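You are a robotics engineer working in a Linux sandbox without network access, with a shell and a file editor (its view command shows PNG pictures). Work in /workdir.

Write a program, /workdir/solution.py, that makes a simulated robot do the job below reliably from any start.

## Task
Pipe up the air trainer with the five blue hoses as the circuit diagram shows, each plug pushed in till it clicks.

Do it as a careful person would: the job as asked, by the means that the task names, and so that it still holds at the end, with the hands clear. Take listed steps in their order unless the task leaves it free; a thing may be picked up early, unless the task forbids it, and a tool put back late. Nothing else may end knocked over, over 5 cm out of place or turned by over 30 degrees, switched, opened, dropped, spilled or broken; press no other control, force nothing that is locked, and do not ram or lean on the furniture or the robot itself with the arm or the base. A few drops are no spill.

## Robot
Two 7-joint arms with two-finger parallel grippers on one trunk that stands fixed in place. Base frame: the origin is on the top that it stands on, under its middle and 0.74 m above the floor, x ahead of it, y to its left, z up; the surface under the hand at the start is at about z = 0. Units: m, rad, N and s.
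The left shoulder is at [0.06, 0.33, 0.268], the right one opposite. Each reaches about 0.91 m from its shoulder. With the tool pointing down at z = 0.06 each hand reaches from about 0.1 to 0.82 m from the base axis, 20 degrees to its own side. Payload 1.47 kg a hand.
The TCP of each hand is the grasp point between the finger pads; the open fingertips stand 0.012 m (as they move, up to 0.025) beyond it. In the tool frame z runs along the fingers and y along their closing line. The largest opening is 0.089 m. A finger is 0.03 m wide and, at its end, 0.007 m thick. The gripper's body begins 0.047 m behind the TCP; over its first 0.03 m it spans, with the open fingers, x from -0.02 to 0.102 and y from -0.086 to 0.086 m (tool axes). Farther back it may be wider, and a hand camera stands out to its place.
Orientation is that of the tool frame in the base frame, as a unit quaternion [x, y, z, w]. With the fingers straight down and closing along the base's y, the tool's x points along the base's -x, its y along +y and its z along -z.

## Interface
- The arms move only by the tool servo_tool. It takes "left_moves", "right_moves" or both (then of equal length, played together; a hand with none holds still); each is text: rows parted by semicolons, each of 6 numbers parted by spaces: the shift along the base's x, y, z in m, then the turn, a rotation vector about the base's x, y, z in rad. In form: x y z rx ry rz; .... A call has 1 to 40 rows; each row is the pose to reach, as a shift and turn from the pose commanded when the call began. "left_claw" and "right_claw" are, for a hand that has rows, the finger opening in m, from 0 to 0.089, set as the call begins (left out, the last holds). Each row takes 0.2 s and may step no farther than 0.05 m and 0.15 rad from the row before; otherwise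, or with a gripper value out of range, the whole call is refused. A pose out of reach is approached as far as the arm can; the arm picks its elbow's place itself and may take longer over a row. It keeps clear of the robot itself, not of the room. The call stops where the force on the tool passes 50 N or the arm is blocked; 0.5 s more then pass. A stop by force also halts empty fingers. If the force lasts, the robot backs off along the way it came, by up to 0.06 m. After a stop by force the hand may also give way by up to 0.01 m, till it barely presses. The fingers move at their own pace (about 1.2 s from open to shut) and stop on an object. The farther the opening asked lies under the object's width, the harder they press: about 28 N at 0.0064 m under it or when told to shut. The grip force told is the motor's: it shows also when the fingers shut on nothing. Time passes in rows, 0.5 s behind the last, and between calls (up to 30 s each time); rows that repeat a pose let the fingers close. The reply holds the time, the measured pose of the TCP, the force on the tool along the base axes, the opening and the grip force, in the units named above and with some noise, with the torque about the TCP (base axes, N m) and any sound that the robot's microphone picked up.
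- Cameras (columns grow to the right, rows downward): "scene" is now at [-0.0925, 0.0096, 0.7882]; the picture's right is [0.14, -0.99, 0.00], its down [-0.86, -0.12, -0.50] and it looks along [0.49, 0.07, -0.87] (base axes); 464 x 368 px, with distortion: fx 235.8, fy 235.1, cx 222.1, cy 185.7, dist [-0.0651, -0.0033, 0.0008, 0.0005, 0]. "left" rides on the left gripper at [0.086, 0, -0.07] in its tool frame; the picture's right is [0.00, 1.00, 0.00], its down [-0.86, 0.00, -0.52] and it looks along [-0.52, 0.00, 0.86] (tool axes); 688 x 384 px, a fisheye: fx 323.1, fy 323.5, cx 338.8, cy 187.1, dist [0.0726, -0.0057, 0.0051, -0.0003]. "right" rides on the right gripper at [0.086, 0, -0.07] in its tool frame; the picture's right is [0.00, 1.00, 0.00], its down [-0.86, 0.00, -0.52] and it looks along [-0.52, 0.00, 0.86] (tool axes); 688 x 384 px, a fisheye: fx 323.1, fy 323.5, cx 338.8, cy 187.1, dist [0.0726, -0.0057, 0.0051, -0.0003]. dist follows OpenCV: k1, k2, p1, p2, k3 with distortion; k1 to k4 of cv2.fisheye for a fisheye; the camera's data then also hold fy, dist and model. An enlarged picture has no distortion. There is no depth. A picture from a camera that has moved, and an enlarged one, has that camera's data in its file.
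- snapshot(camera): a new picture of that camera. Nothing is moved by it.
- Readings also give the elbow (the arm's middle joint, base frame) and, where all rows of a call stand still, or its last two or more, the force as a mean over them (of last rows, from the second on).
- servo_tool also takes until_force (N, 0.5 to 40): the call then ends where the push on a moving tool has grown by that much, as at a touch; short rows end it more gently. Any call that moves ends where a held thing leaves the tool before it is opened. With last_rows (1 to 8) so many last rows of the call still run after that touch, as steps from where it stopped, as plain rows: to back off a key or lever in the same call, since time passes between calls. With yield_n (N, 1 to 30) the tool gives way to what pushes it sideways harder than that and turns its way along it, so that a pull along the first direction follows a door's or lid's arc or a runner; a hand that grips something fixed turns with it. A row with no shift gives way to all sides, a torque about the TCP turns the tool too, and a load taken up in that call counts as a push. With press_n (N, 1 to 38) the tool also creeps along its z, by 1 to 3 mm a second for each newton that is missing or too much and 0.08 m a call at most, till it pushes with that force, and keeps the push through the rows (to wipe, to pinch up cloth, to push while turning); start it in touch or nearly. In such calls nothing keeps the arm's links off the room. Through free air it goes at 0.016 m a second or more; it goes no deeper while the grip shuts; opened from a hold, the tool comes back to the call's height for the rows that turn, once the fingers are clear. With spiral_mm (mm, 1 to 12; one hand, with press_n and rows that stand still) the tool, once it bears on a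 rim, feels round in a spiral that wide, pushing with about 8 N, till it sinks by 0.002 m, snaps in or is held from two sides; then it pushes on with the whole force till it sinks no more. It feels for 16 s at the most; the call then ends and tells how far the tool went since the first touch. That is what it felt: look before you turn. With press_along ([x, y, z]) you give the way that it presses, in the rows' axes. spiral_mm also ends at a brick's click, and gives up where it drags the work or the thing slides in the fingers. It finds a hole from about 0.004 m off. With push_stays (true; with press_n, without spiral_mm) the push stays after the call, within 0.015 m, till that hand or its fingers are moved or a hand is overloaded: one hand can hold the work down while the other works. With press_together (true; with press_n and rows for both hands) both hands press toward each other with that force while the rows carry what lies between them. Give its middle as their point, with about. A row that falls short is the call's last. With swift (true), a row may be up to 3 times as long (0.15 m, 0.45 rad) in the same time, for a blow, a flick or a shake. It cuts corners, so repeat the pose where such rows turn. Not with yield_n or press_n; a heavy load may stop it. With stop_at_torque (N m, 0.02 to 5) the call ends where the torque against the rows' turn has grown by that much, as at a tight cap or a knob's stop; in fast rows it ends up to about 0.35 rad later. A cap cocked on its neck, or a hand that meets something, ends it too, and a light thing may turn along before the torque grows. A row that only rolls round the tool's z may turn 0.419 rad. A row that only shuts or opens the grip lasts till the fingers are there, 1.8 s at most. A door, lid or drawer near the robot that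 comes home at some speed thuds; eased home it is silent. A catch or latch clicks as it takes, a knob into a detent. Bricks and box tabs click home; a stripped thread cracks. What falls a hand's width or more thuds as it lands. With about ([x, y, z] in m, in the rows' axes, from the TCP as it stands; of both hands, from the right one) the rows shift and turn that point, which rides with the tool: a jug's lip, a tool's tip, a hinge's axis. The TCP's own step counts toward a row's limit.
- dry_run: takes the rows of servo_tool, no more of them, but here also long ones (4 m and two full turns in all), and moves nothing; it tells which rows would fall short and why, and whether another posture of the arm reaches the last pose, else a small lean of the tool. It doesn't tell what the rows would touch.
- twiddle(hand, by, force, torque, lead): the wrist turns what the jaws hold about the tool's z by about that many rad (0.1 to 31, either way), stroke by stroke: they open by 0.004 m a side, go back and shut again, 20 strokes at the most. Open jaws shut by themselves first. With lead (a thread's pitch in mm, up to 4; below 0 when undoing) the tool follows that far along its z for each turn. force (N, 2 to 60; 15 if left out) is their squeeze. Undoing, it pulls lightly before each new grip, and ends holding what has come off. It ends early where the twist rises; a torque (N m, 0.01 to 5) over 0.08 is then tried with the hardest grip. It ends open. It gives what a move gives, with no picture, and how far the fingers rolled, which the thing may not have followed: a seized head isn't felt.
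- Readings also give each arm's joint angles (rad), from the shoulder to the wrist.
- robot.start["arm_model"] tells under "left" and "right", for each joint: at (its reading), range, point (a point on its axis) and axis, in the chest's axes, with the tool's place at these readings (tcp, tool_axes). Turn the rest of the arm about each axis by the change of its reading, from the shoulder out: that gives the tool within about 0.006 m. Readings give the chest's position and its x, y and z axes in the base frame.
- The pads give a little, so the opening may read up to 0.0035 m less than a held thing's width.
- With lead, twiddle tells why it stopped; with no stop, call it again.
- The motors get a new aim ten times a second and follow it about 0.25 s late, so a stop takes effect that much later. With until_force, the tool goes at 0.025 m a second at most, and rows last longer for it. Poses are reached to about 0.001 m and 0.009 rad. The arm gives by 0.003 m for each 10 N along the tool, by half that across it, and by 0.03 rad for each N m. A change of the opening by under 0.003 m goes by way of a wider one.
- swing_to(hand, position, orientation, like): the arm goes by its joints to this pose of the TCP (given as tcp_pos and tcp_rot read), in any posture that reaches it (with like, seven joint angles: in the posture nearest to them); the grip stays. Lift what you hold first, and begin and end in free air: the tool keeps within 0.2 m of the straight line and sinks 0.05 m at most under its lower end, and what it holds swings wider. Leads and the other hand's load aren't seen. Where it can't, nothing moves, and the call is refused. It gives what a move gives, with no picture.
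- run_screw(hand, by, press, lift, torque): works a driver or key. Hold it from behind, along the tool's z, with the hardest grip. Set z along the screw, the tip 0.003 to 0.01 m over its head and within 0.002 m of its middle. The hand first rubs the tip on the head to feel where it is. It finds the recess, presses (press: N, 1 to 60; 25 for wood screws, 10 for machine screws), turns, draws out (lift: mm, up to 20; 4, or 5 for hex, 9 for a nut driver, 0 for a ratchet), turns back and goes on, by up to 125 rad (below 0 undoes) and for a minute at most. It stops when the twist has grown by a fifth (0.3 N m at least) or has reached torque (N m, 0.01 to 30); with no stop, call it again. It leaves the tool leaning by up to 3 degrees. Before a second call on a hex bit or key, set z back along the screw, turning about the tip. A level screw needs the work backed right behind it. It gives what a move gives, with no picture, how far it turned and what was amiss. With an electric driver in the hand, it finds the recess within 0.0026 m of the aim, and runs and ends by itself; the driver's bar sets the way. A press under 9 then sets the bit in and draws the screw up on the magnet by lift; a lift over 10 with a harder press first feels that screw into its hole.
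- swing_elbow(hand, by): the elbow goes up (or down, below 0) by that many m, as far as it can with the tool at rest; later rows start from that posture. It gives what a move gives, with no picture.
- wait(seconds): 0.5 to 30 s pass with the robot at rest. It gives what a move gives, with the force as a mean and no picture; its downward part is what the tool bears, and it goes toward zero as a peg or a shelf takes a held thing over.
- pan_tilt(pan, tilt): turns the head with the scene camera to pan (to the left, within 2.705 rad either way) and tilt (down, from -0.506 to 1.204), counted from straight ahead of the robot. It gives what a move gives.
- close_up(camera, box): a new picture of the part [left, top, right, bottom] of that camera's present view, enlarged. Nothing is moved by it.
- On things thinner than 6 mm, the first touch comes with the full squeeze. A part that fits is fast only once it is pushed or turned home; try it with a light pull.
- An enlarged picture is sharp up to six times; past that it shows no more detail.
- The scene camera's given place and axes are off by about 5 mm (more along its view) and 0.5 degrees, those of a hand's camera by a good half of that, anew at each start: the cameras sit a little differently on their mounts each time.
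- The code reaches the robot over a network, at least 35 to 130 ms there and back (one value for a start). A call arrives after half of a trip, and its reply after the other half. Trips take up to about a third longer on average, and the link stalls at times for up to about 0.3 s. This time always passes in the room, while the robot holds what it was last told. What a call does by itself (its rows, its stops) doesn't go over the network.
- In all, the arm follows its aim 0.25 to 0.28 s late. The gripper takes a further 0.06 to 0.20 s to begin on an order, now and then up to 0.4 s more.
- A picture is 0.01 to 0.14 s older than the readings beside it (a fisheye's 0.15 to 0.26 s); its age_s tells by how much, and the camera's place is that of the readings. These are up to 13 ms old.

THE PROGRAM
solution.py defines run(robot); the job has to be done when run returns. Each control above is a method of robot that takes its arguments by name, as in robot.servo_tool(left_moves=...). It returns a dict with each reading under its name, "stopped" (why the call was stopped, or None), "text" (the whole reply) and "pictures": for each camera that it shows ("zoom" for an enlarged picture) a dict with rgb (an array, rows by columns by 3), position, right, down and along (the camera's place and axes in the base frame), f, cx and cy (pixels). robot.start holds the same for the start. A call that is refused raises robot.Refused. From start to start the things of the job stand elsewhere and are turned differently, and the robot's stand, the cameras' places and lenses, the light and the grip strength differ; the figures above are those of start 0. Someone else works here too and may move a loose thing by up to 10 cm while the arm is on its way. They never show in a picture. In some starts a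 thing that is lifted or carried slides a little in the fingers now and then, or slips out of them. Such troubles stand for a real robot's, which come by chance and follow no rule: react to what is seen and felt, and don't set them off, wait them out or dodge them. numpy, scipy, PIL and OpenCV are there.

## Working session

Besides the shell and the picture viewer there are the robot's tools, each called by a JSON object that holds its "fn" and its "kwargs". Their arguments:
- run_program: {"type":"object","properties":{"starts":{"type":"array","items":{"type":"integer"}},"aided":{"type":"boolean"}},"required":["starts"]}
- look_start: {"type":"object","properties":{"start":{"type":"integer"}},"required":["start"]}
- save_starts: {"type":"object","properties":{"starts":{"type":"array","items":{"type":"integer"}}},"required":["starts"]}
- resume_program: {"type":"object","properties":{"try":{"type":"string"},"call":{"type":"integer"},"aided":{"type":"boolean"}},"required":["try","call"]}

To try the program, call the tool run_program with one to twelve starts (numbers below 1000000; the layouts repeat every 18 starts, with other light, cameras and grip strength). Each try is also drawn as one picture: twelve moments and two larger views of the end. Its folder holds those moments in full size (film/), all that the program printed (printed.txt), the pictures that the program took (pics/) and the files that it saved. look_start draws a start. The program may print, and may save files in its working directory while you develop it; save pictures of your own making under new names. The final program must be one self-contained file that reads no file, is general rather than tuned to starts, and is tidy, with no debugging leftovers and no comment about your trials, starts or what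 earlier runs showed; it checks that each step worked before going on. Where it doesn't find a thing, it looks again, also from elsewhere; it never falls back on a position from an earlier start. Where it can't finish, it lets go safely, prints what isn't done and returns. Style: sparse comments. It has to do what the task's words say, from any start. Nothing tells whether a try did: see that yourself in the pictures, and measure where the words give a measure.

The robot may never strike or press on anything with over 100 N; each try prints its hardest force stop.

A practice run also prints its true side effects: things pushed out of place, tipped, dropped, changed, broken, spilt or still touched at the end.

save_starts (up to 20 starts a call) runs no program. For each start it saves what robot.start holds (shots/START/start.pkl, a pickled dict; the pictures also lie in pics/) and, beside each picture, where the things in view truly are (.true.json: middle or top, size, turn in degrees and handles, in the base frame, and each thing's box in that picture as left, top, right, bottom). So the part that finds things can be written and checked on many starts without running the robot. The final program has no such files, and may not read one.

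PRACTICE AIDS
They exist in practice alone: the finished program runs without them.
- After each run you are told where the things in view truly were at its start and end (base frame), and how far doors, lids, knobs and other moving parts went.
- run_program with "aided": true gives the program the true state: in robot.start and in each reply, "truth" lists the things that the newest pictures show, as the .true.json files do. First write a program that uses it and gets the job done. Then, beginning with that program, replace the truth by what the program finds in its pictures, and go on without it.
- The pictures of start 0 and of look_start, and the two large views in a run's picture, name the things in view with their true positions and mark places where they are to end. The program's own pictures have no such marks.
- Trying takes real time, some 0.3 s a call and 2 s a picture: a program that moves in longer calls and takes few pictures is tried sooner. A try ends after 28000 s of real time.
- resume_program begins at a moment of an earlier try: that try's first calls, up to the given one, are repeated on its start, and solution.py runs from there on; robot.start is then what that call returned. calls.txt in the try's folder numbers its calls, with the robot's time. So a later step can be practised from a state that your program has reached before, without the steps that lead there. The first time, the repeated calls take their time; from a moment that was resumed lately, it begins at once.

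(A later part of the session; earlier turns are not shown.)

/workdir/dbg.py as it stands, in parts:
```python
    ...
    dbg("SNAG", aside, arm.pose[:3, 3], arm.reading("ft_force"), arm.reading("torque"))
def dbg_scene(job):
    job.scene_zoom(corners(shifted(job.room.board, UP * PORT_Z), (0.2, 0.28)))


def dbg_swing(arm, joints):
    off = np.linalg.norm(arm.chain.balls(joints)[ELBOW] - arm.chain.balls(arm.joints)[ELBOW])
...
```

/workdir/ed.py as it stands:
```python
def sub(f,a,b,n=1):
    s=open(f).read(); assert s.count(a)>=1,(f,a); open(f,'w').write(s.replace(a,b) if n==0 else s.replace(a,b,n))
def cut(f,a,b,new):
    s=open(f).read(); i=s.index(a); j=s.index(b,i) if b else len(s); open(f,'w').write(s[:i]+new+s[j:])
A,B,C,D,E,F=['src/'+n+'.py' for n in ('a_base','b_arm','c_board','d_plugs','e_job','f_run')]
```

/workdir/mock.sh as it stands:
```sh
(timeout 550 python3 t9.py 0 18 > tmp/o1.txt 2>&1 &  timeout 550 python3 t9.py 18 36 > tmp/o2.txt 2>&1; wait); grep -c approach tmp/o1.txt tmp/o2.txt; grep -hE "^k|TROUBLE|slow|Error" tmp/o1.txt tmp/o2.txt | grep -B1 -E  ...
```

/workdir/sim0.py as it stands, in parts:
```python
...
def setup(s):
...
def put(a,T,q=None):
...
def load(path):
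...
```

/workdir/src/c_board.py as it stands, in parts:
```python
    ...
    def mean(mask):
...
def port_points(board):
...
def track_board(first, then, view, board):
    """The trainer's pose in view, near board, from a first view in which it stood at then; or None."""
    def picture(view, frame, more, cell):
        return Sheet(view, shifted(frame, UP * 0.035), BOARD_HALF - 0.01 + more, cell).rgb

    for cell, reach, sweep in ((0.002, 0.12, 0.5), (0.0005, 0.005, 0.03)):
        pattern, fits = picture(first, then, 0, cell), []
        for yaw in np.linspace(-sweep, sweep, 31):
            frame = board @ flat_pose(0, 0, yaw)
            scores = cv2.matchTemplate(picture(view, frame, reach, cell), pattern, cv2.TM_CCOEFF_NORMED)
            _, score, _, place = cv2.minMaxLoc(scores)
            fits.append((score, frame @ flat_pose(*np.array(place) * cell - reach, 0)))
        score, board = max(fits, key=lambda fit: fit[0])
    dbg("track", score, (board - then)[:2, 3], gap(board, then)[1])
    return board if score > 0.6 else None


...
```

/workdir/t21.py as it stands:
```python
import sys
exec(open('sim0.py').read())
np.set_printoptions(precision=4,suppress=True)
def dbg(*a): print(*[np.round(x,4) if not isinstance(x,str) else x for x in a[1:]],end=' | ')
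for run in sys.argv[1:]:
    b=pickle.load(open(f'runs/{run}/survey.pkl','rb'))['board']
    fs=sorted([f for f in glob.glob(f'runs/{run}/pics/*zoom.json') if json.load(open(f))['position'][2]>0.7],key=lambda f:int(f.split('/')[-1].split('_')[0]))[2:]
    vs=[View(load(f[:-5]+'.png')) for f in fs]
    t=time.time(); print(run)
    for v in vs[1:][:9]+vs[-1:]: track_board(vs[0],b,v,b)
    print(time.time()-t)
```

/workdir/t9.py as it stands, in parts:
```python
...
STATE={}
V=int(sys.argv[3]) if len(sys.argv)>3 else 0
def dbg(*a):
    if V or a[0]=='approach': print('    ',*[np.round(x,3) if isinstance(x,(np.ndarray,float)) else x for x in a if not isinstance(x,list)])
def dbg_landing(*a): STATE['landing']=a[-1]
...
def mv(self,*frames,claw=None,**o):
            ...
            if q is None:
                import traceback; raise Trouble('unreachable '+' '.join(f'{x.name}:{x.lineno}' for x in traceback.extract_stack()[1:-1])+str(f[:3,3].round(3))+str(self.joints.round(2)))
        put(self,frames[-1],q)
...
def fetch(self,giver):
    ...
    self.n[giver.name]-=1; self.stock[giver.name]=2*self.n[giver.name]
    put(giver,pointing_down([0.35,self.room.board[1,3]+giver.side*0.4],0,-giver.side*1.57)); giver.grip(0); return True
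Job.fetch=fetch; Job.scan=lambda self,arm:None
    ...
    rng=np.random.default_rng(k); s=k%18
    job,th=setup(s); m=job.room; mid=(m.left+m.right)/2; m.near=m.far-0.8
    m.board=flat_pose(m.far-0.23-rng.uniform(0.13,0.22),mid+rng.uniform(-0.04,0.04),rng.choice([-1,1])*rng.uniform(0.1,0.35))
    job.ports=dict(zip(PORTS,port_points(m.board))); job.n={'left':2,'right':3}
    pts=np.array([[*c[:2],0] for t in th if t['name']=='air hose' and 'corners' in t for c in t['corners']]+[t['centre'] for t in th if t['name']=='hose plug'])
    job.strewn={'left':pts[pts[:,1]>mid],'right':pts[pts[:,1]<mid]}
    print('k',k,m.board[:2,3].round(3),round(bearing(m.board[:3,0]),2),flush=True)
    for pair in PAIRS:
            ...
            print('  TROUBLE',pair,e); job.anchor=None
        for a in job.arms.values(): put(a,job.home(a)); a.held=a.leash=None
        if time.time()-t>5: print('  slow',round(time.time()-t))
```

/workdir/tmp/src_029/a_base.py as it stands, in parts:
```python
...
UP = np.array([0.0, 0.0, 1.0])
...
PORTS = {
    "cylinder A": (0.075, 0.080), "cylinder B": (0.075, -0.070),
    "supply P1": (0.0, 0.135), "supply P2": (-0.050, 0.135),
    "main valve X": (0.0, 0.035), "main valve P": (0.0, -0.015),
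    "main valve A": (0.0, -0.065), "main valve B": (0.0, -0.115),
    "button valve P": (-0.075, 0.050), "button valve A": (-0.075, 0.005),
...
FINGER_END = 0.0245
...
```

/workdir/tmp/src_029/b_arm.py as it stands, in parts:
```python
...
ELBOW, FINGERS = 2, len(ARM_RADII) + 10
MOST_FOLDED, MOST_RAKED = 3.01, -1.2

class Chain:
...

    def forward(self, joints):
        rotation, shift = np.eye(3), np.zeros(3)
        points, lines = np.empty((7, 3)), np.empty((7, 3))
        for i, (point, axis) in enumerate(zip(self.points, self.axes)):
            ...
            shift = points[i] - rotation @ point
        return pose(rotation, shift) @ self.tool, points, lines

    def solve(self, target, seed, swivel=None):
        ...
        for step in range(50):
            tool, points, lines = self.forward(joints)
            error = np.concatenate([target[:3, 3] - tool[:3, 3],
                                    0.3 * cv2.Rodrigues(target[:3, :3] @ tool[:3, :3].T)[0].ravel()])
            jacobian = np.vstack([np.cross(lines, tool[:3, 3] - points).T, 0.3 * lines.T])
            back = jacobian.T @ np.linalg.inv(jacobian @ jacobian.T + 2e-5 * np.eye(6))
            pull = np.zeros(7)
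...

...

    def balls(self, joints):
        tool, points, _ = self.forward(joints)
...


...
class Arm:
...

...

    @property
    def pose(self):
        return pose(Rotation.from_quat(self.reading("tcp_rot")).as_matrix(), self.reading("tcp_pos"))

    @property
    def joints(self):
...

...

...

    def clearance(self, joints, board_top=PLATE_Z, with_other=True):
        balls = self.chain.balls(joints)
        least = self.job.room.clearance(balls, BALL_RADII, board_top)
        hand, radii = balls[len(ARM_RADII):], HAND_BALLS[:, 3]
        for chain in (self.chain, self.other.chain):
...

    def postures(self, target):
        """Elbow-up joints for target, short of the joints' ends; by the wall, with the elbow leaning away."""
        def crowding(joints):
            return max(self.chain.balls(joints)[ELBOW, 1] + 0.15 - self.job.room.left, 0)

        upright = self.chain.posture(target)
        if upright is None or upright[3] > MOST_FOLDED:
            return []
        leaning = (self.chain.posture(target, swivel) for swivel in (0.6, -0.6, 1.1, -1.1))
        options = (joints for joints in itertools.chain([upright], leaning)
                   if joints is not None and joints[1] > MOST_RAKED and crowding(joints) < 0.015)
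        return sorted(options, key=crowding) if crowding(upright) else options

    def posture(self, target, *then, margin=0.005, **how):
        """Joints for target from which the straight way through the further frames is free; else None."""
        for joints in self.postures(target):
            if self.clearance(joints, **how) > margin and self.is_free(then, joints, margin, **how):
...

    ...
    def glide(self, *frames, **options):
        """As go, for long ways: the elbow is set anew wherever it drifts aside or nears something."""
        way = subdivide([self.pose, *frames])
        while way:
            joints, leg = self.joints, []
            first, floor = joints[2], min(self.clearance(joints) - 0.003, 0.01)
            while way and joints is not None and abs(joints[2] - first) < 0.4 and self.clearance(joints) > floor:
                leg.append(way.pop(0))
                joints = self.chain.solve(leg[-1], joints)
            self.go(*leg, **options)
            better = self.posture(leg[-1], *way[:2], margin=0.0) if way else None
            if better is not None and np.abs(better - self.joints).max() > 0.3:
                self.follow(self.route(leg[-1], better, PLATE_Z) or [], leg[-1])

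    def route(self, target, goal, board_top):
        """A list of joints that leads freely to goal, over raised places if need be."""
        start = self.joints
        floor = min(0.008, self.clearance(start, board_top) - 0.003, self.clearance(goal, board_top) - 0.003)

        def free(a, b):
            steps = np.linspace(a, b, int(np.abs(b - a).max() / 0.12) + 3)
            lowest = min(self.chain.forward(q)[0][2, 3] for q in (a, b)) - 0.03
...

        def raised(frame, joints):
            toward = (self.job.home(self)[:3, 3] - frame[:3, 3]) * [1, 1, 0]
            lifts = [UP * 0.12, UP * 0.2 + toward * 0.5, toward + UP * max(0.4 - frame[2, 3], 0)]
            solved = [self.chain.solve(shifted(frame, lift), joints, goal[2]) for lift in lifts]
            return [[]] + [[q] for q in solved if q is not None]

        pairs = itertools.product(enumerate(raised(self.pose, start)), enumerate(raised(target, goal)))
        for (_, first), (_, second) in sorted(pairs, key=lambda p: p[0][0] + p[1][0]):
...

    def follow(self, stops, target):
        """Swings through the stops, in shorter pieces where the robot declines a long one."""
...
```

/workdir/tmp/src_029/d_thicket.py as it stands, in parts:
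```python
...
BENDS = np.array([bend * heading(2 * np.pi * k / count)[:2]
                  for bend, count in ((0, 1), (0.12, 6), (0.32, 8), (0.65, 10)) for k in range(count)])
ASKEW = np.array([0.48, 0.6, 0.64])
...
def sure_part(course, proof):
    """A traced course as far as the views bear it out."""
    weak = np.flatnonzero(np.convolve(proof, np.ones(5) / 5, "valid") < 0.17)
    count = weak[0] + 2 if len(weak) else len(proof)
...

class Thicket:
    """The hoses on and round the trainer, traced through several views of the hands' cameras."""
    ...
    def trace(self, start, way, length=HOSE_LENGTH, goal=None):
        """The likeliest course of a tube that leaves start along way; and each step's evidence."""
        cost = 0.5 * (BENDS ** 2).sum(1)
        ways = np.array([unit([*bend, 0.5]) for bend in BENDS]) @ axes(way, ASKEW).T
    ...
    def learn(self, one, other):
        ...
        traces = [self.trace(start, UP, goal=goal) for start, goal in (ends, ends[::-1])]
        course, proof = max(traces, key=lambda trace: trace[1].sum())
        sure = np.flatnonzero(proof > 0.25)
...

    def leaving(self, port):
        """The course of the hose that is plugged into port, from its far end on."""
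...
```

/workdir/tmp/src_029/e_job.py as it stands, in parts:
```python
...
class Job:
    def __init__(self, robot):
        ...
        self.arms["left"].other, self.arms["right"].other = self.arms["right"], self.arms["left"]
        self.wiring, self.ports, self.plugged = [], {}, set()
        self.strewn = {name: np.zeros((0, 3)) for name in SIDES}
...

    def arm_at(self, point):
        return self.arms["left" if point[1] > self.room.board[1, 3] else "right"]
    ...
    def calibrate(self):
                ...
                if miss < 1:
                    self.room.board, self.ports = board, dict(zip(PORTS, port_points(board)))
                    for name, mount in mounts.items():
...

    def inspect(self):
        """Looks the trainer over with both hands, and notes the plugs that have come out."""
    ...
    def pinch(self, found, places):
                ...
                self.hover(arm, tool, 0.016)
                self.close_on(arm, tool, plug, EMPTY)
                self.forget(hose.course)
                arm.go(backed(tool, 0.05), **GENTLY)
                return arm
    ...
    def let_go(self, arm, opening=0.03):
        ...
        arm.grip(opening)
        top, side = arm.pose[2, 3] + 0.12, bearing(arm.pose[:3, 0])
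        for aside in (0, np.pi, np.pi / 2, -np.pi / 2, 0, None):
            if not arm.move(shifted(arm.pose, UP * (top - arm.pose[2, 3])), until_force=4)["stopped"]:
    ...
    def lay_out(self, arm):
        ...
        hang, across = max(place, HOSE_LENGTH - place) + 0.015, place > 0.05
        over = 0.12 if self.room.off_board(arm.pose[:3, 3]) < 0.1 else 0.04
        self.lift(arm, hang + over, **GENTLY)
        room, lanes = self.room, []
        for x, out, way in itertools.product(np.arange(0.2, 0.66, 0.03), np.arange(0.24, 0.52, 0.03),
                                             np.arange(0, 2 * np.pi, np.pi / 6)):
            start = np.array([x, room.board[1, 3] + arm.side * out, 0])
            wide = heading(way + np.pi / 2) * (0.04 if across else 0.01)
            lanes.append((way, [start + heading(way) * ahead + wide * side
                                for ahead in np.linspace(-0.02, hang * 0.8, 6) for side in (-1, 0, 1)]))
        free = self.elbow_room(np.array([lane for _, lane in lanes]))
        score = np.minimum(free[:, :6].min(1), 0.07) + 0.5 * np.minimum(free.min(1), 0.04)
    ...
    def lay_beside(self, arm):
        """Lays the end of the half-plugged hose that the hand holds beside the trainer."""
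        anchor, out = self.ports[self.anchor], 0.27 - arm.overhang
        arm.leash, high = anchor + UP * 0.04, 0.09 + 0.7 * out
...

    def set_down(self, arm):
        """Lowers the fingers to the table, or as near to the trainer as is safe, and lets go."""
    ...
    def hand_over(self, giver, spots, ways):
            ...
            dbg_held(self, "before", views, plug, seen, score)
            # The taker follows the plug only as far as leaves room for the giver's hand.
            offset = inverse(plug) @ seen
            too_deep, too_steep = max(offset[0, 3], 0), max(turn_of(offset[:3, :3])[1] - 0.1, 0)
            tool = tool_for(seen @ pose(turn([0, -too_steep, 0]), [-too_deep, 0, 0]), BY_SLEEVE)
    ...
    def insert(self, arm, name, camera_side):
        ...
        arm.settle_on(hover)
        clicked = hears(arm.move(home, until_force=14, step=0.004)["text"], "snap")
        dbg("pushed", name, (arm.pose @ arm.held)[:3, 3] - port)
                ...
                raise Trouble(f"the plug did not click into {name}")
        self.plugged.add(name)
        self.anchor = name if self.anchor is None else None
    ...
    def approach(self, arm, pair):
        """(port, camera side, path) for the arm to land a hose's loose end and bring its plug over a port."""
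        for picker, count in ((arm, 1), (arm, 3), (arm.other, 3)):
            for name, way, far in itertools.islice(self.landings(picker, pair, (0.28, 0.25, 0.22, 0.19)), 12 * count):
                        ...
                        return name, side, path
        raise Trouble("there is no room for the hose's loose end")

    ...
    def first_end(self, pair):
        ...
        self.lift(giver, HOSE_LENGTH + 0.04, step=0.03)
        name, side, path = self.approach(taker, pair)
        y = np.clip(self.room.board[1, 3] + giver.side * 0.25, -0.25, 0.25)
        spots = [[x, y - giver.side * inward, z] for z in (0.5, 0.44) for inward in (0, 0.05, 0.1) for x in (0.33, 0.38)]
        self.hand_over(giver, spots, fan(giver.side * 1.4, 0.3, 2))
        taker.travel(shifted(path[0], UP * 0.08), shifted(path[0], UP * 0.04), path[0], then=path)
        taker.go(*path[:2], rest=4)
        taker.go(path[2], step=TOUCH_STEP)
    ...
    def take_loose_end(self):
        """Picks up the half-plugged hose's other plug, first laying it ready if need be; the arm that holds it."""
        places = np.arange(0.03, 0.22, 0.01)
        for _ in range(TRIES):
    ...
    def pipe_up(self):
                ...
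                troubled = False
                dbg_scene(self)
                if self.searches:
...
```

View /workdir/tmp/a.png

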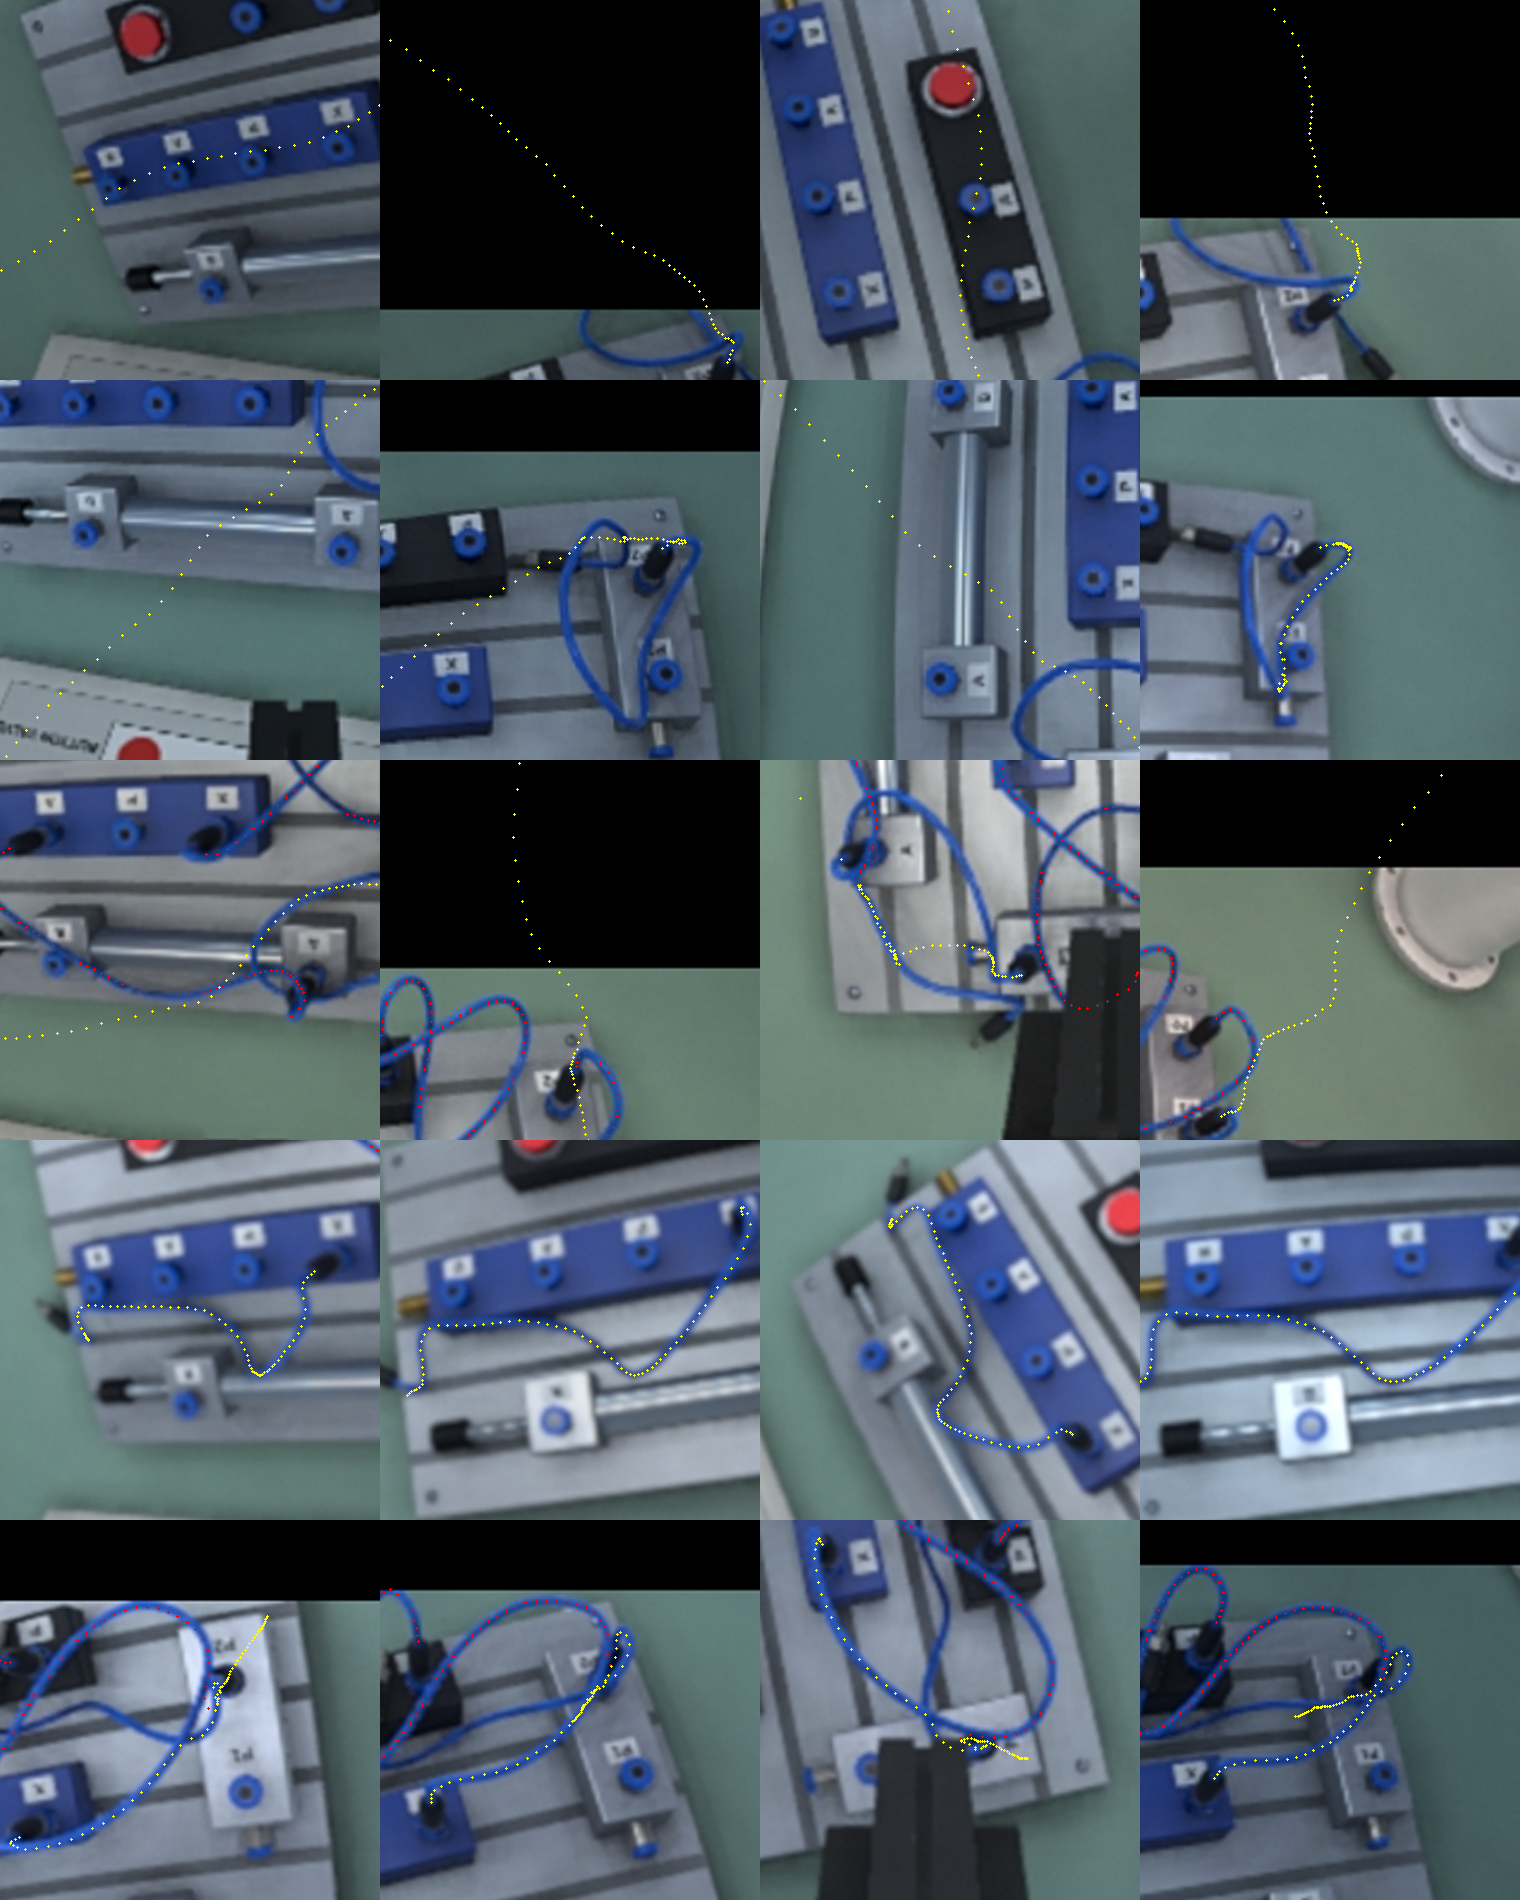

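```bash
cd /workdir && cat > /tmp/e.py <<'EOF'
exec(open('ed.py').read())
T='src/d_thicket.py'
sub(T,"((0, 1), (0.12, 6), (0.32, 8), (0.65, 10))","((0, 1), (0.12, 6), (0.32, 8), (0.65, 10), (1.3, 10))")
sub(T,"cost = 0.5 * (BENDS ** 2).sum(1)","cost = 0.5 * np.arctan(np.linalg.norm(BENDS, axis=1)) ** 2")
cut(T,'    weak = np.flatnonzero','class Thicket','''    return course[:np.argmax(np.cumsum([0, *proof - 0.17])) + 1]


''')
cut(T,'        course, proof = max(traces','    def leaving','''        poorer, better = sorted(traces, key=lambda trace: trace[1].sum())
        for course, proof in (better, (poorer[0], poorer[1][:8])):
            sure = np.flatnonzero(proof > 0.25)
            self.known = np.vstack([self.known, course[sure + 1]])
            for view, clear in zip(self.views, self.clear):
                pixels = np.round(view.project(course)).astype(int).tolist()
                for i in sure:
                    cv2.line(clear, pixels[i], pixels[i + 1], 0, 5)

''')
EOF
python3 /tmp/e.py; f(){ n=$(grep -m1 -E "traced $2 " runs/029_start$1/log.txt | cut -d' ' -f1 | tr -d '#'); printf "runs/029_start$1/views_%04d.pkl " $n; }; time python3 t22.py $(f 36 5; f 39 4; f 42 5; f 44 26; f 38 31)
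```

```text
start36/views_0280.pkl supply P2 62 05666766666665554444556666654544455445445455544432111222232221000000 [ 0.23  0.31 -0.02] [[0.261, 0.321, 0.008]]
start39/views_0454.pkl supply P2 69 56666666666665554345656655555444567777677667777777776665444322234453 [0.23 0.1  0.04] [[0.223, 0.079, 0.029]]
start42/views_0872.pkl supply P1 6 23552000000011100000000000000000000000000000000000000000000000000000 [0.21 0.11 0.4 ] [[0.306, 0.131, 0.013]]
start44/views_0428.pkl main valve X 66 23444555556655544444332222211100122100111222223444344211111222232100 [ 0.28 -0.13  0.  ] [[0.266, -0.152, 0.008]]
start38/views_0254.pkl main valve X 33 44445556777777777665666557666664001000022211000000000000000000000000 [ 0.19  0.14 -0.07] [[0.231, 0.015, 0.052]]
real	1m8.620s
user	1m8.475s
sys	0m0.395s
```

```bash
cd /workdir && cat > /tmp/e.py <<'EOF'
exec(open('ed.py').read())
# arms
sub(B,"MOST_FOLDED, MOST_RAKED = 3.01, -1.2","MOST_FOLDED, MOST_RAKED, ELBOW_BULGE = 3.01, -1.2, 0.133")
sub(B,'''        return pose(rotation, shift) @ self.tool, points, lines
''','''        tool = pose(rotation, shift) @ self.tool
        return tool, points, np.vstack([np.cross(lines, tool[:3, 3] - points).T, 0.3 * lines.T])
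''')
sub(B,'''    def forward(self, joints):
''','''    def forward(self, joints):
        """The tool's pose, the joints' places and the Jacobian."""
''')
sub(B,"tool, points, lines = self.forward(joints)\n            error","tool, _, jacobian = self.forward(joints)\n            error")
sub(B,"            jacobian = np.vstack([np.cross(lines, tool[:3, 3] - points).T, 0.3 * lines.T])\n","")
sub(B,'''    def balls(self, joints):''','''    def elbow_y(self, joints):
        return self.forward(joints)[1][3, 1]

    def leaning(self, target, joints):
        """Postures for target from joints on, with the elbow ever farther to the right."""
        found = [joints]
        for _ in range(16):
            idle = 0.2 * np.linalg.svd(self.forward(joints)[2])[2][-1]
            joints = self.solve(target, min(joints + idle, joints - idle, key=self.elbow_y))
            if joints is None or len(found) > 5:
                break
            if self.elbow_y(joints) < self.elbow_y(found[-1]) - 0.015:
                found.append(joints)
        return found

    def balls(self, joints):''')
sub(B,'''    def clearance(self, joints, board_top=PLATE_Z, with_other=True):
        balls = self.chain.balls(joints)
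        least = self.job.room.clearance(balls, BALL_RADII, board_top)
''','''    def off_wall(self, elbow_y):
        return self.job.room.left - ELBOW_BULGE - elbow_y

    def clearance(self, joints, board_top=PLATE_Z, with_other=True):
        balls = self.chain.balls(joints)
        least = min(self.job.room.clearance(balls, BALL_RADII, board_top), self.off_wall(balls[ELBOW, 1]))
''')
cut(B,'        def crowding(joints):','    def posture(self, target, *then','''        upright = self.chain.posture(target)
        if upright is None or upright[3] > MOST_FOLDED:
            return []
        if self.off_wall(self.chain.elbow_y(upright)) < 0.05:
            options = sorted(self.chain.leaning(target, upright),
                             key=lambda joints: -min(self.off_wall(self.chain.elbow_y(joints)), 0.025))
        else:
            options = itertools.chain([upright], (self.chain.posture(target, by) for by in (0.6, -0.6, 1.1, -1.1)))
        return (joints for joints in options if joints is not None and joints[1] > MOST_RAKED)

''')
# board tracking
cut(C,"    def picture(view, frame, more, cell):","    dbg(\"track\"",'''    def picture(view, frame, more, cell):
        return Sheet(view, shifted(frame, UP * BLOCK_Z), BOARD_HALF - 0.01 + more, cell).rgb.mean(-1)

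    for cell, reach, sweep in ((0.003, 0.12, 0.55), (0.001, 0.007, 0.04)):
        pattern, fits = picture(first, then, 0, cell), []
        for yaw in np.linspace(-sweep, sweep, 21):
            frame = board @ flat_pose(0, 0, yaw)
            scores = cv2.matchTemplate(picture(view, frame, reach, cell), pattern, cv2.TM_CCOEFF_NORMED)
            _, score, _, place = cv2.minMaxLoc(scores)
            fits.append((score, frame @ flat_pose(*np.array(place) * cell - reach, 0)))
        score, board = max(fits, key=lambda fit: fit[0])
''')
sub(C,"return board if score > 0.6 else None","return board if score > 0.5 else None")
sub(E,"self.wiring, self.ports, self.plugged = [], {}, set()","self.wiring, self.plugged, self.first_sight = [], set(), None")
sub(E,'''    def arm_at(self, point):''','''    @property
    def ports(self):
        return dict(zip(PORTS, port_points(self.room.board)))

    def arm_at(self, point):''')
sub(E,"self.room.board, self.ports = board, dict(zip(PORTS, port_points(board)))","self.room.board = board")
sub(E,'''    def inspect(self):''','''    def watch_trainer(self):
        """With the arms parked: notes where the trainer stands, should it have been moved."""
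        view = self.scene_zoom(corners(shifted(self.room.board, UP * PORT_Z), (0.2, 0.28)))
        self.first_sight = self.first_sight or (view, self.room.board)
        board = track_board(*self.first_sight, view, self.room.board)
        if board is not None and np.abs(port_points(board) - port_points(self.room.board)).max() > 0.002:
            dbg("MOVED", board[:2, 3])
            self.room.board = board

    def inspect(self):''')
sub(E,"dbg_scene(self)","self.watch_trainer()")
# lay_out / lay_beside
sub(E,'''        over = 0.12 if self.room.off_board(arm.pose[:3, 3]) < 0.1 else 0.04
        self.lift(arm, hang + over, **GENTLY)
        room, lanes = self.room, []
''','''        room, lanes = self.room, []
        by_trainer = room.off_board(arm.pose[:3, 3]) < 0.1
        over = 0.12 if by_trainer else 0.04
        self.lift(arm, hang + over, **GENTLY)
        if by_trainer:
            aside = np.clip(room.board[1, 3] + arm.side * 0.3, -0.35, 0.35) - arm.pose[1, 3]
            arm.glide(shifted(arm.pose, [0, aside, 0]), **GENTLY)
''')
cut(E,'        anchor, out = self.ports[self.anchor], 0.27 - arm.overhang','    def set_down','''        anchor, out = self.ports[self.anchor], max(0.27 - arm.overhang, 0.04)
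        arm.leash, high = None, 0.09 + 0.7 * out
        rise = anchor * FLAT + UP * (high + FINGER_END) - arm.pose[:3, 3]
        if rise[2] > 0.02:
            arm.glide(shifted(arm.pose, rise * [0.6, 0.6, 1]), **GENTLY)
        for picker, askew in itertools.product((arm, arm.other), (0.6, 1.8, 3.0)):
            for _, way, _ in itertools.islice(self.landings(picker, [self.anchor], [TAUT]), 8):
                for side in fan(way if arm.held[0, 0] > 0 else way + np.pi, askew / 2, 2):
                    path = [pointing_down(anchor + heading(way) * out * share, z, side)
                            for share, z in ((0.45, high), (0.85, 0.1 + 0.3 * out), (1, 0.1))]
                    half = between(arm.pose, path[0], 0.5)
                    for midway in (half, pose(turn(UP * np.pi) @ half[:3, :3], half[:3, 3])):
                        if arm.is_free([midway, *path], arm.joints, min(arm.clearance(arm.joints) - 0.003, 0)):
                            dbg("lay beside", arm.name, way, out, wrap(side - way), arm.held[0, 0])
                            arm.go(midway, *path, until_force=6, step=0.015)
                            self.loose_end = anchor * FLAT + heading(way) * TAUT
                            return self.set_down(arm)
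        raise Trouble("there is no room to lay the hose's loose end")

''')
sub(E,'''                self.close_on(arm, tool, plug, EMPTY)
''','''                self.close_on(arm, tool, plug, EMPTY)
                self.missed.append(tool)
''')
sub(E,"places = np.arange(0.03, 0.22, 0.01)","places = np.arange(0.03, 0.29, 0.01)")
# hand over
sub(E,'''            too_deep, too_steep =''','''            if score < 1.2 and np.linalg.norm(offset[:3, 3]) > 0.004:
                raise Trouble("the plug has turned in the fingers")
            too_deep, too_steep =''')
sub(E,'''            # The taker follows the plug only as far as leaves room for the giver's hand.
            offset = inverse(plug) @ seen
''','''            offset = inverse(plug) @ seen
''')
sub(E,'''            too_deep, too_steep =''','''            # The taker follows the plug only as far as leaves room for the giver's hand.
            too_deep, too_steep =''')
# insert
cut(E,'        clicked = hears(arm.move(home','        self.plugged.add(name)','''        push = arm.move(home, until_force=14, step=0.004)
        clicked = hears(push["text"], "snap")
        dbg("pushed", name, (arm.pose @ arm.held)[:3, 3] - port)
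        if clicked:
            arm.move(shifted(arm.pose, -UP * 0.008), until_force=12, step=0.002)
        elif push["stopped"] and is_plug(arm.width):
            clicked = hears(arm.move(rest=3, press_n=22, spiral_mm=4, press_along=[0, 0, -1])["text"], "snap")
        dbg("insert", name, clicked, (arm.pose @ arm.held)[:3, 3] - port, arm.reading("ft_force"))
        if not clicked:
            holds = arm.move(shifted(arm.pose, UP * 0.03), until_force=8, step=0.004)["stopped"]
            if not holds or np.abs((arm.pose @ arm.held)[:3, 3] - port - UP * NUT).max() > 0.007:
                self.searches = 1
                raise Trouble(f"the plug did not click into {name}")
''')
# approach
cut(E,'        for picker, count in ((arm, 1)','        raise Trouble("there is no room for the hose','''        for count in (1, 3):
            for name, way, far in itertools.islice(self.landings(arm, pair, (0.28, 0.25, 0.22, 0.19)), 12 * count):
                port = self.ports[name]
                for side in fan(way + np.pi, 0.35, count):
                    over = port + heading(way) * (far + HANG_ASIDE) + heading(side) * HANG_ASIDE
                    path = [upright(over, TOUCH_Z + more, side) for more in (0.125, 0.025, -0.03)]
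                    path += [upright(port, z, side) for z in (max(0.4 - far, 0.135), SEATED_Z)]
                    if arm.posture(*path) is not None:
                        dbg("approach", arm.name, name, way, far, wrap(side - way - np.pi), STATE["landing"])
                        self.loose_end = port * FLAT + heading(way) * min(far, TAUT)
                        return name, side, path
''')
sub(E,'''        name, side, path = self.approach(taker, pair)
''','')
sub(E,'''fan(giver.side * 1.4, 0.3, 2))
''','''fan(giver.side * 1.4, 0.3, 2))
        name, side, path = self.approach(taker, pair)
''')
cut('dbg.py','def dbg_scene','def dbg_swing','')
EOF
python3 /tmp/e.py; sed -i 's/^    job.ports=dict(zip(PORTS,port_points(m.board))); /    /' t9.py; grep -n "forward(" src/*.py | cut -c1-150; python3 t21.py 029_start38; bash mock.sh
```

```text
src/b_arm.py:27:    def forward(self, joints):
src/b_arm.py:42:            tool, _, jacobian = self.forward(joints)
src/b_arm.py:59:        tool = self.forward(seed)[0]
src/b_arm.py:70:        return self.forward(joints)[1][3, 1]
src/b_arm.py:76:            idle = 0.2 * np.linalg.svd(self.forward(joints)[2])[2][-1]
src/b_arm.py:85:        tool, points, _ = self.forward(joints)
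src/b_arm.py:208:        for frame in subdivide([self.chain.forward(joints)[0], *frames]):
src/b_arm.py:293:            lowest = min(self.chain.forward(q)[0][2, 3] for q in (a, b)) - 0.03
src/b_arm.py:294:            return all(self.clearance(q, board_top) > floor and self.chain.forward(q)[0][2, 3] > lowest
src/b_arm.py:313:            frame = target if joints is stops[-1] else self.chain.forward(joints)[0]
src/b_arm.py:316:                if not (all(self.swing(self.chain.forward(q)[0], q) for q in pieces) and self.swing(frame, joints)):
029_start38
0.9788 [0. 0.] 0.0 | 0.9562 [0. 0.] 0.0 | 0.9528 [0. 0.] 0.0 | 0.9136 [ 0.0421 -0.0655] 0.008 | 0.9009 [ 0.0421 -0.0655] 0.008 | 0.8213 [0.0809 0.0539] 0.507 | 0.8214 [0.0809 0.0539] 0.507 | 0.8207 [0.0809 0.0539] 0.507 | 0.821 [0.0809 0.0539] 0.507 | 0.8052 [0.0809 0.0539] 0.507 | 14.742394208908081
tmp/o1.txt:90
tmp/o2.txt:90
k 4 [ 0.245 -0.108] 0.12
  slow 9
1 0.25/0.0 1 0.25/0.35 6 0.28/-0.0 171 0.28/0.0 1 0.28/0.35
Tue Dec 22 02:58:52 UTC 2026
```

```bash
cd /workdir && cat > t23.py <<'EOF'
# kinematic mock of picking, pinching and laying out by the wall; of laying a loose end beside the trainer
import sys,collections
exec(open('t9.py').read().split('PAIRS=')[0].replace("V=int(sys.argv[3]) if len(sys.argv)>3 else 0","V=0").replace("if V or a[0]=='approach'","if V"))
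low=[1,'']
def note(self,q):
    import traceback
    v=self.off_wall(self.chain.elbow_y(q))
    if v<low[0]: low[:]=v,' '.join(x.name for x in traceback.extract_stack()[1:-2])
def mv2(self,*frames,claw=None,**o):
    q=self.joints
    for f in subdivide([self.pose,*frames]):
        q=self.chain.solve(f,q)
        if q is None: break
        note(self,q)
    return mv(self,*frames,claw=claw,**o)
def sw(self,t,q):
    for x in np.linspace(self.joints,q,12): note(self,x)
    put(self,t,q); return True
Arm.move=mv2; Arm.swing=sw
stat=collections.Counter()
for k in range(int(sys.argv[1]),int(sys.argv[2])):
    rng=np.random.default_rng(k)
    job,th=setup(4); m=job.room; m.left=rng.uniform(0.45,0.56) if k%3<2 else rng.uniform(0.47,0.68); m.right=m.left-1.2; mid=m.left-0.6; m.far=rng.uniform(0.63,0.75); m.near=m.far-0.8
    m.card=flat_pose(m.far-0.23,mid,0)
    m.board=flat_pose(m.far-0.23-rng.uniform(0.13,0.22),mid+rng.uniform(-0.04,0.04),rng.choice([-1,1])*rng.uniform(0.1,0.35))
    for a in job.arms.values(): put(a,job.home(a),a.posture(job.home(a),with_other=False))
    arm=job.arms['left']; low[:]=1,''; t=time.time()
    p=flat_pose(m.far-rng.uniform(0.15,0.55),m.left-rng.uniform(0.03,0.2),rng.uniform(-np.pi,np.pi) if k%3 else np.pi+rng.uniform(-0.6,0.6),PLUG_R)
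    try:
        if k%3==0:
            res='pick '
            if not job.pickable(arm,p): res+='unpickable'
            else:
                tool=tool_for(p,BY_NUT); job.hover(arm,tool,0.02); arm.go(tool); arm.held=BY_NUT; arm.grip(0)
                job.lift(arm,HOSE_LENGTH+0.04)
                y = np.clip(m.board[1, 3] + 0.25, -0.25, 0.25)
                job.hand_over(arm,[[x, y - inward, z] for z in (0.5, 0.44) for inward in (0, 0.05, 0.1) for x in (0.33, 0.38)], fan(1.4, 0.3, 2)); res+='ok'
        elif k%3==1:
            res='pinch '
            tool=pinching(p,0,0)
            if not job.reaches(arm,tool,0.003): res+='unreachable'
            else:
                job.hover(arm,tool,0.02); arm.go(tool); arm.held=inverse(tool)@p@flat_pose(0.19,0,0); arm.grip(0); arm.go(backed(tool,0.05))
                job.lay_out(arm); job.park(arm); res+='ok'
        else:
            res='beside '
            job.anchor=rng.choice(list(PORTS)); place=rng.uniform(0.03,0.2)
            p=flat_pose(*(job.ports[job.anchor]+heading(rng.uniform(-4,4))*rng.uniform(0.03,0.26-place))[:2],rng.uniform(-np.pi,np.pi),0.05)
            arm=job.arm_at(p[:3,3]); tool=pinching(p,0,0)
            if not job.reaches(arm,tool,0.003): res+='unreachable'
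            else:
                job.hover(arm,tool,0.02); arm.go(tool); arm.held=inverse(tool)@p@flat_pose(place+0.02,0,0); arm.grip(0); arm.go(backed(tool,0.05))
                got=[]; dbg=lambda *a: got.append(a) if a[0]=='lay beside' else 0
                job.lay_beside(arm); job.park(arm); g=got[0]; res+=f'ok {"own" if g[2]*arm.side>0 else "other"} {abs(g[4]):.1f}'
    except Trouble as e: res+='TROUBLE '+str(e)[:150]
    stat[res[:30]]+=1
    if low[0]<-0.004 or 'TROUBLE' in res or time.time()-t>10 or 'pick unp' in res: print(k,round(m.left,2),p[:2,3].round(2),round(bearing(p[:3,0]),1),res,round(low[0],3),low[1],round(time.time()-t),flush=True)
print(stat)
EOF
(timeout 500 python3 t23.py 0 90 > tmp/o1.txt 2>&1 & timeout 500 python3 t23.py 90 180 > tmp/o2.txt 2>&1; wait); cat tmp/o1.txt tmp/o2.txt | cut -c1-260
```

```text
0 0.52 [0.27 0.37] -3.1 pick unpickable 1  0
2 0.52 [ 0.25 -0.15] -0.4 beside TROUBLE unreachable lay_beside:450 set_down:458 mv2:15[ 0.254 -0.271  0.078][ 0.36 -0.95 -0.08  3.06 -0.07  1.03  1.55] 0.67 hover travel follow 1
3 0.46 [0.32 0.4 ] -2.9 pick unpickable 1  0
6 0.51 [0.25 0.42] -2.9 pick unpickable 1  0
9 0.55 [0.17 0.36] 2.6 pick unpickable 1  0
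12 0.48 [0.33 0.43] -2.7 pick unpickable 1  0
17 0.65 [0.21 0.03] -2.6 beside TROUBLE there is no room to lay the hose's loose end 0.792 go 10
21 0.54 [0.38 0.49] -2.6 pick unpickable 1  0
24 0.49 [0.18 0.44] -2.9 pick unpickable 1  0
27 0.53 [0.51 0.46] 2.9 pick unpickable 1  0
30 0.48 [0.4  0.43] 3.0 pick unpickable 1  0
33 0.5 [0.25 0.38] 2.8 pick unpickable 1  0
38 0.57 [ 0.12 -0.01] 1.5 beside ok own 0.6 -0.024 lay_beside set_down let_go 1
42 0.54 [0.23 0.37] 2.7 pick unpickable 1  0
45 0.51 [0.22 0.38] 3.0 pick unpickable 1  0
51 0.55 [0.19 0.4 ] 3.0 pick unpickable 1  0
54 0.47 [0.28 0.42] -2.6 pick unpickable 1  0
60 0.49 [0.1  0.29] 3.0 pick unpickable 1  0
72 0.54 [0.25 0.5 ] 2.9 pick unpickable 1  0
75 0.47 [0.13 0.28] -2.7 pick unpickable 1  0
78 0.5 [0.44 0.41] -3.0 pick unpickable 1  0
81 0.5 [0.32 0.45] 2.9 pick unpickable 1  0
85 0.45 [0.44 0.31] -2.0 pinch ok -0.1 lay_out lift glide go 2
87 0.51 [0.36 0.4 ] -2.9 pick unpickable 1  0
88 0.47 [0.5  0.39] -1.8 pinch TROUBLE the left hand has no free way to [0.5  0.39 0.11] 1  0
Counter({'pinch unreachable': 21, 'pick unpickable': 20, 'beside ok own 0.0': 14, 'pick ok': 10, 'beside unreachable': 10, 'pinch ok': 8, 'beside TROUBLE unreachable lay': 1, 'beside ok other 0.0': 1, 'beside TROUBLE there is no roo': 1, 'beside ok own 0.6': 1
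90 0.49 [0.28 0.32] 3.0 pick unpickable 1  0
91 0.48 [0.48 0.3 ] -0.6 pinch TROUBLE the left hand has no free way to [0.48 0.3  0.11] 1  0
93 0.56 [0.16 0.45] -2.8 pick unpickable 1  0
102 0.47 [0.19 0.34] -2.5 pick unpickable 1  0
105 0.52 [0.25 0.4 ] -3.0 pick unpickable 1  0
111 0.47 [0.18 0.27] 2.8 pick unpickable 1  0
113 0.48 [ 0.34 -0.08] -1.3 beside ok own 0.0 -0.011 lay_beside set_down let_go 0
117 0.55 [0.22 0.45] 2.8 pick unpickable 1  0
120 0.54 [0.27 0.45] -2.6 pick unpickable 1  0
123 0.53 [0.12 0.45] -2.8 pick unpickable 1  0
126 0.45 [0.27 0.26] -3.1 pick unpickable 1  0
129 0.49 [0.14 0.4 ] -2.6 pick unpickable 1  0
135 0.51 [0.15 0.39] -2.7 pick unpickable 1  0
138 0.51 [0.31 0.45] 2.6 pick unpickable 1  0
144 0.54 [0.11 0.37] 3.1 pick unpickable 1  0
149 0.49 [ 0.23 -0.04] 2.8 beside ok own 0.0 -0.021 lay_beside set_down let_go 1
150 0.45 [0.26 0.4 ] 2.9 pick unpickable 1  0
156 0.47 [0.11 0.31] 2.8 pick unpickable 1  0
159 0.54 [0.15 0.35] 2.7 pick unpickable 1  0
162 0.46 [0.41 0.39] -3.0 pick unpickable 1  0
168 0.48 [0.45 0.37] 2.7 pick ok -0.074 lift glide go 1
171 0.46 [0.41 0.36] -2.7 pick unpickable 1  0
172 0.47 [0.42 0.34] -2.1 pinch TROUBLE the left hand has no free way to [0.32 0.27 0.25] -0.115 lay_out lift glide go 2
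174 0.55 [0.19 0.37] -2.7 pick unpickable 1  0
177 0.5 [0.2  0.32] 2.7 pick unpickable 1  0
Counter({'pick unpickable': 20, 'beside ok own 0.0': 18, 'pinch ok': 14, 'pinch unreachable': 14, 'beside unreachable': 11, 'pick ok': 10, 'pinch TROUBLE the left hand ha': 2, 'beside ok own 0.3': 1})
```

```bash
cd /workdir && python3 - <<'EOF'
import pickle
s=pickle.load(open('shots/4/start.pkl','rb')); print(s['arm_model']['left']['range'])
EOF
cat > /tmp/e.py <<'EOF'
exec(open('ed.py').read())
cut(B,"        way = subdivide([self.pose, *frames])\n        while way:","    def route(",'''        way = subdivide([self.pose, *frames])
        while way:
            joints, leg = self.joints, []
            first, floor = joints[2], min(self.clearance(joints) - 0.003, 0.01)
            while way and joints is not None and abs(joints[2] - first) < 0.4 and self.clearance(joints) > floor:
                if not self.spares_wall(way[0], joints):
                    break
                leg.append(way.pop(0))
                joints = self.chain.solve(leg[-1], joints)
            if leg:
                self.go(*leg, **options)
            here = leg[-1] if leg else self.pose
            better = self.posture(here, *way[:2], margin=0.0) if way else None
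            if better is not None and (not leg or np.abs(better - self.joints).max() > 0.3):
                self.follow(self.route(here, better, PLATE_Z) or [], here)
            if not leg and not self.spares_wall(way[0], self.joints):
                raise NoWay(f"the {self.name} elbow is by the wall")

''')
sub(B,'''    def clearance(self, joints, board_top=PLATE_Z''','''    def spares_wall(self, frame, joints):
        """Whether the elbow keeps off the wall in a short move from joints to frame."""
        after = self.chain.solve(frame, joints)
        return after is None or self.off_wall(self.chain.elbow_y(after)) > -0.003

    def clearance(self, joints, board_top=PLATE_Z''')
cut(B,"        pairs = itertools.product(enumerate(raised","    def follow(",'''        # The same place of the elbow, with the shoulder turned half round.
        twin = np.array([wrap(goal[0] + np.pi), -goal[1], wrap(goal[2] + np.pi), *goal[3:]])
        for end in (goal, twin) if abs(twin[2]) < 2.4 else (goal,):
            pairs = itertools.product(enumerate(raised(self.pose, start, end[2])), enumerate(raised(target, end, end[2])))
            for (_, first), (_, second) in sorted(pairs, key=lambda p: p[0][0] + p[1][0]):
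                stops = [start, *first, *second, end]
                if all(map(free, stops, stops[1:])):
                    return stops[1:]
        return None

''')
sub(B,"def raised(frame, joints):","def raised(frame, joints, swivel):")
sub(B,"joints, goal[2]) for lift in lifts]","joints, swivel) for lift in lifts]")
sub(E,'''        top, side = arm.pose[2, 3] + 0.12, bearing(arm.pose[:3, 0])
''','''        rises = [rise for rise in (0.08, 0.12) if arm.spares_wall(shifted(arm.pose, UP * (rise + 0.04)), arm.joints)]
        top, side = arm.pose[2, 3] + max(rises, default=0.04), bearing(arm.pose[:3, 0])
''')
EOF
python3 /tmp/e.py
python3 - <<'EOF'
s=open('/workdir/t23.py').read()
i=s.index('low=[1'); j=s.index('stat=collections')
t=open('/workdir/t9.py').read()
if 'def note' not in t:
    t=t.replace("PAIRS=[",s[i:j]+"PAIRS=[")
    t=t.replace("job,th=setup(s); m=job.room;","job,th=setup(s); m=job.room; d=(rng.uniform(0.46,0.52)-m.left)*(k%2 and k>=18); m.left+=d; m.right+=d; m.card[1,3]+=d; low[:]=1,'';")
    t=t.replace("for t in th if t['name']=='hose plug'])","for t in th if t['name']=='hose plug'])+[0,d,0]")
    t=t.replace("put(a,job.home(a)); a.held=a.leash=None","a.held=a.leash=None; job.park(a)")
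    t=t.replace("print('k',k,","put(job.arms['left'],job.home(job.arms['left']),job.arms['left'].posture(job.home(job.arms['left'])))\n    print('k',k,round(m.left,2),")
    t=t.replace("put(giver,pointing_down([0.35,self.room.board[1,3]+giver.side*0.4],0,-giver.side*1.57));","T=pointing_down([0.35,self.room.board[1,3]+giver.side*0.4],0,-giver.side*1.57); put(giver,T,giver.posture(T,margin=0));")
    t+="    if low[0]<-0.003: print('  TROUBLE wall',low)\n"
    open('/workdir/t9.py','w').write(t)
    open('/workdir/t23.py','w').write(s[:i]+s[j:].replace("or 'pick unp' in res",""))
EOF
(timeout 500 python3 t23.py 0 90 > tmp/o1.txt 2>&1 & timeout 500 python3 t23.py 90 180 > tmp/o2.txt 2>&1; wait); cat tmp/o1.txt tmp/o2.txt | cut -c1-260; bash mock.sh
```

```text
[[-3.05433, 3.05433], [-2.02458, 2.05949], [-3.05433, 3.05433], [-0.05236, 3.15905], [-3.05433, 3.05433], [-1.65806, 3.10669], [-3.05433, 3.05433]]
2 0.52 [ 0.25 -0.15] -0.4 beside TROUBLE unreachable lay_beside:451 set_down:459 mv2:35[ 0.254 -0.271  0.078][ 0.36 -0.95 -0.08  3.06 -0.07  1.03  1.55] 0.67 hover travel follow 0
17 0.65 [0.21 0.03] -2.6 beside TROUBLE there is no room to lay the hose's loose end 0.792 go 10
38 0.57 [ 0.12 -0.01] 1.5 beside ok own 0.6 -0.006 lay_beside set_down let_go 1
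85 0.45 [0.44 0.31] -2.0 pinch ok -0.024 go 2
Counter({'pinch unreachable': 21, 'pick unpickable': 20, 'beside ok own 0.0': 14, 'pick ok': 10, 'beside unreachable': 10, 'pinch ok': 9, 'beside TROUBLE unreachable lay': 1, 'beside ok other 0.0': 1, 'beside TROUBLE there is no roo': 1, 'beside ok own 0.6': 1
172 0.47 [0.42 0.34] -2.1 pinch ok -0.05 go 3
Counter({'pick unpickable': 20, 'beside ok own 0.0': 18, 'pinch ok': 16, 'pinch unreachable': 14, 'beside unreachable': 11, 'pick ok': 10, 'beside ok own 0.3': 1})
tmp/o1.txt:89
tmp/o2.txt:90
k 8 0.57 [ 0.165 -0.035] 0.32
  TROUBLE ('supply P2', 'button valve P') there is no room for the hose's loose end
  slow 49
  slow 10
--
k 25 0.47 [ 0.278 -0.151] 0.1
  TROUBLE ('cylinder A', 'main valve A') there is no room to pass the plug
  TROUBLE ('cylinder B', 'main valve B') the left hand has no free way to [ 0.29 -0.27  0.22]
--
k 29 0.46 [ 0.28  -0.131] 0.13
  slow 6
  TROUBLE ('supply P1', 'main valve P') the left hand has no free way to [0.49 0.17 0.11]
  TROUBLE ('cylinder A', 'main valve A') there is no room to pass the plug
  TROUBLE ('cylinder B', 'main valve B') there is no room to pass the plug
--
k 35 0.48 [ 0.225 -0.077] -0.12
  slow 5
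1 0.25/-0.0 1 0.25/0.0 8 0.28/-0.0 1 0.28/-0.35 163 0.28/0.0 4 0.28/0.35 1 0.28/0.7
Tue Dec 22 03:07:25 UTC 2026
```

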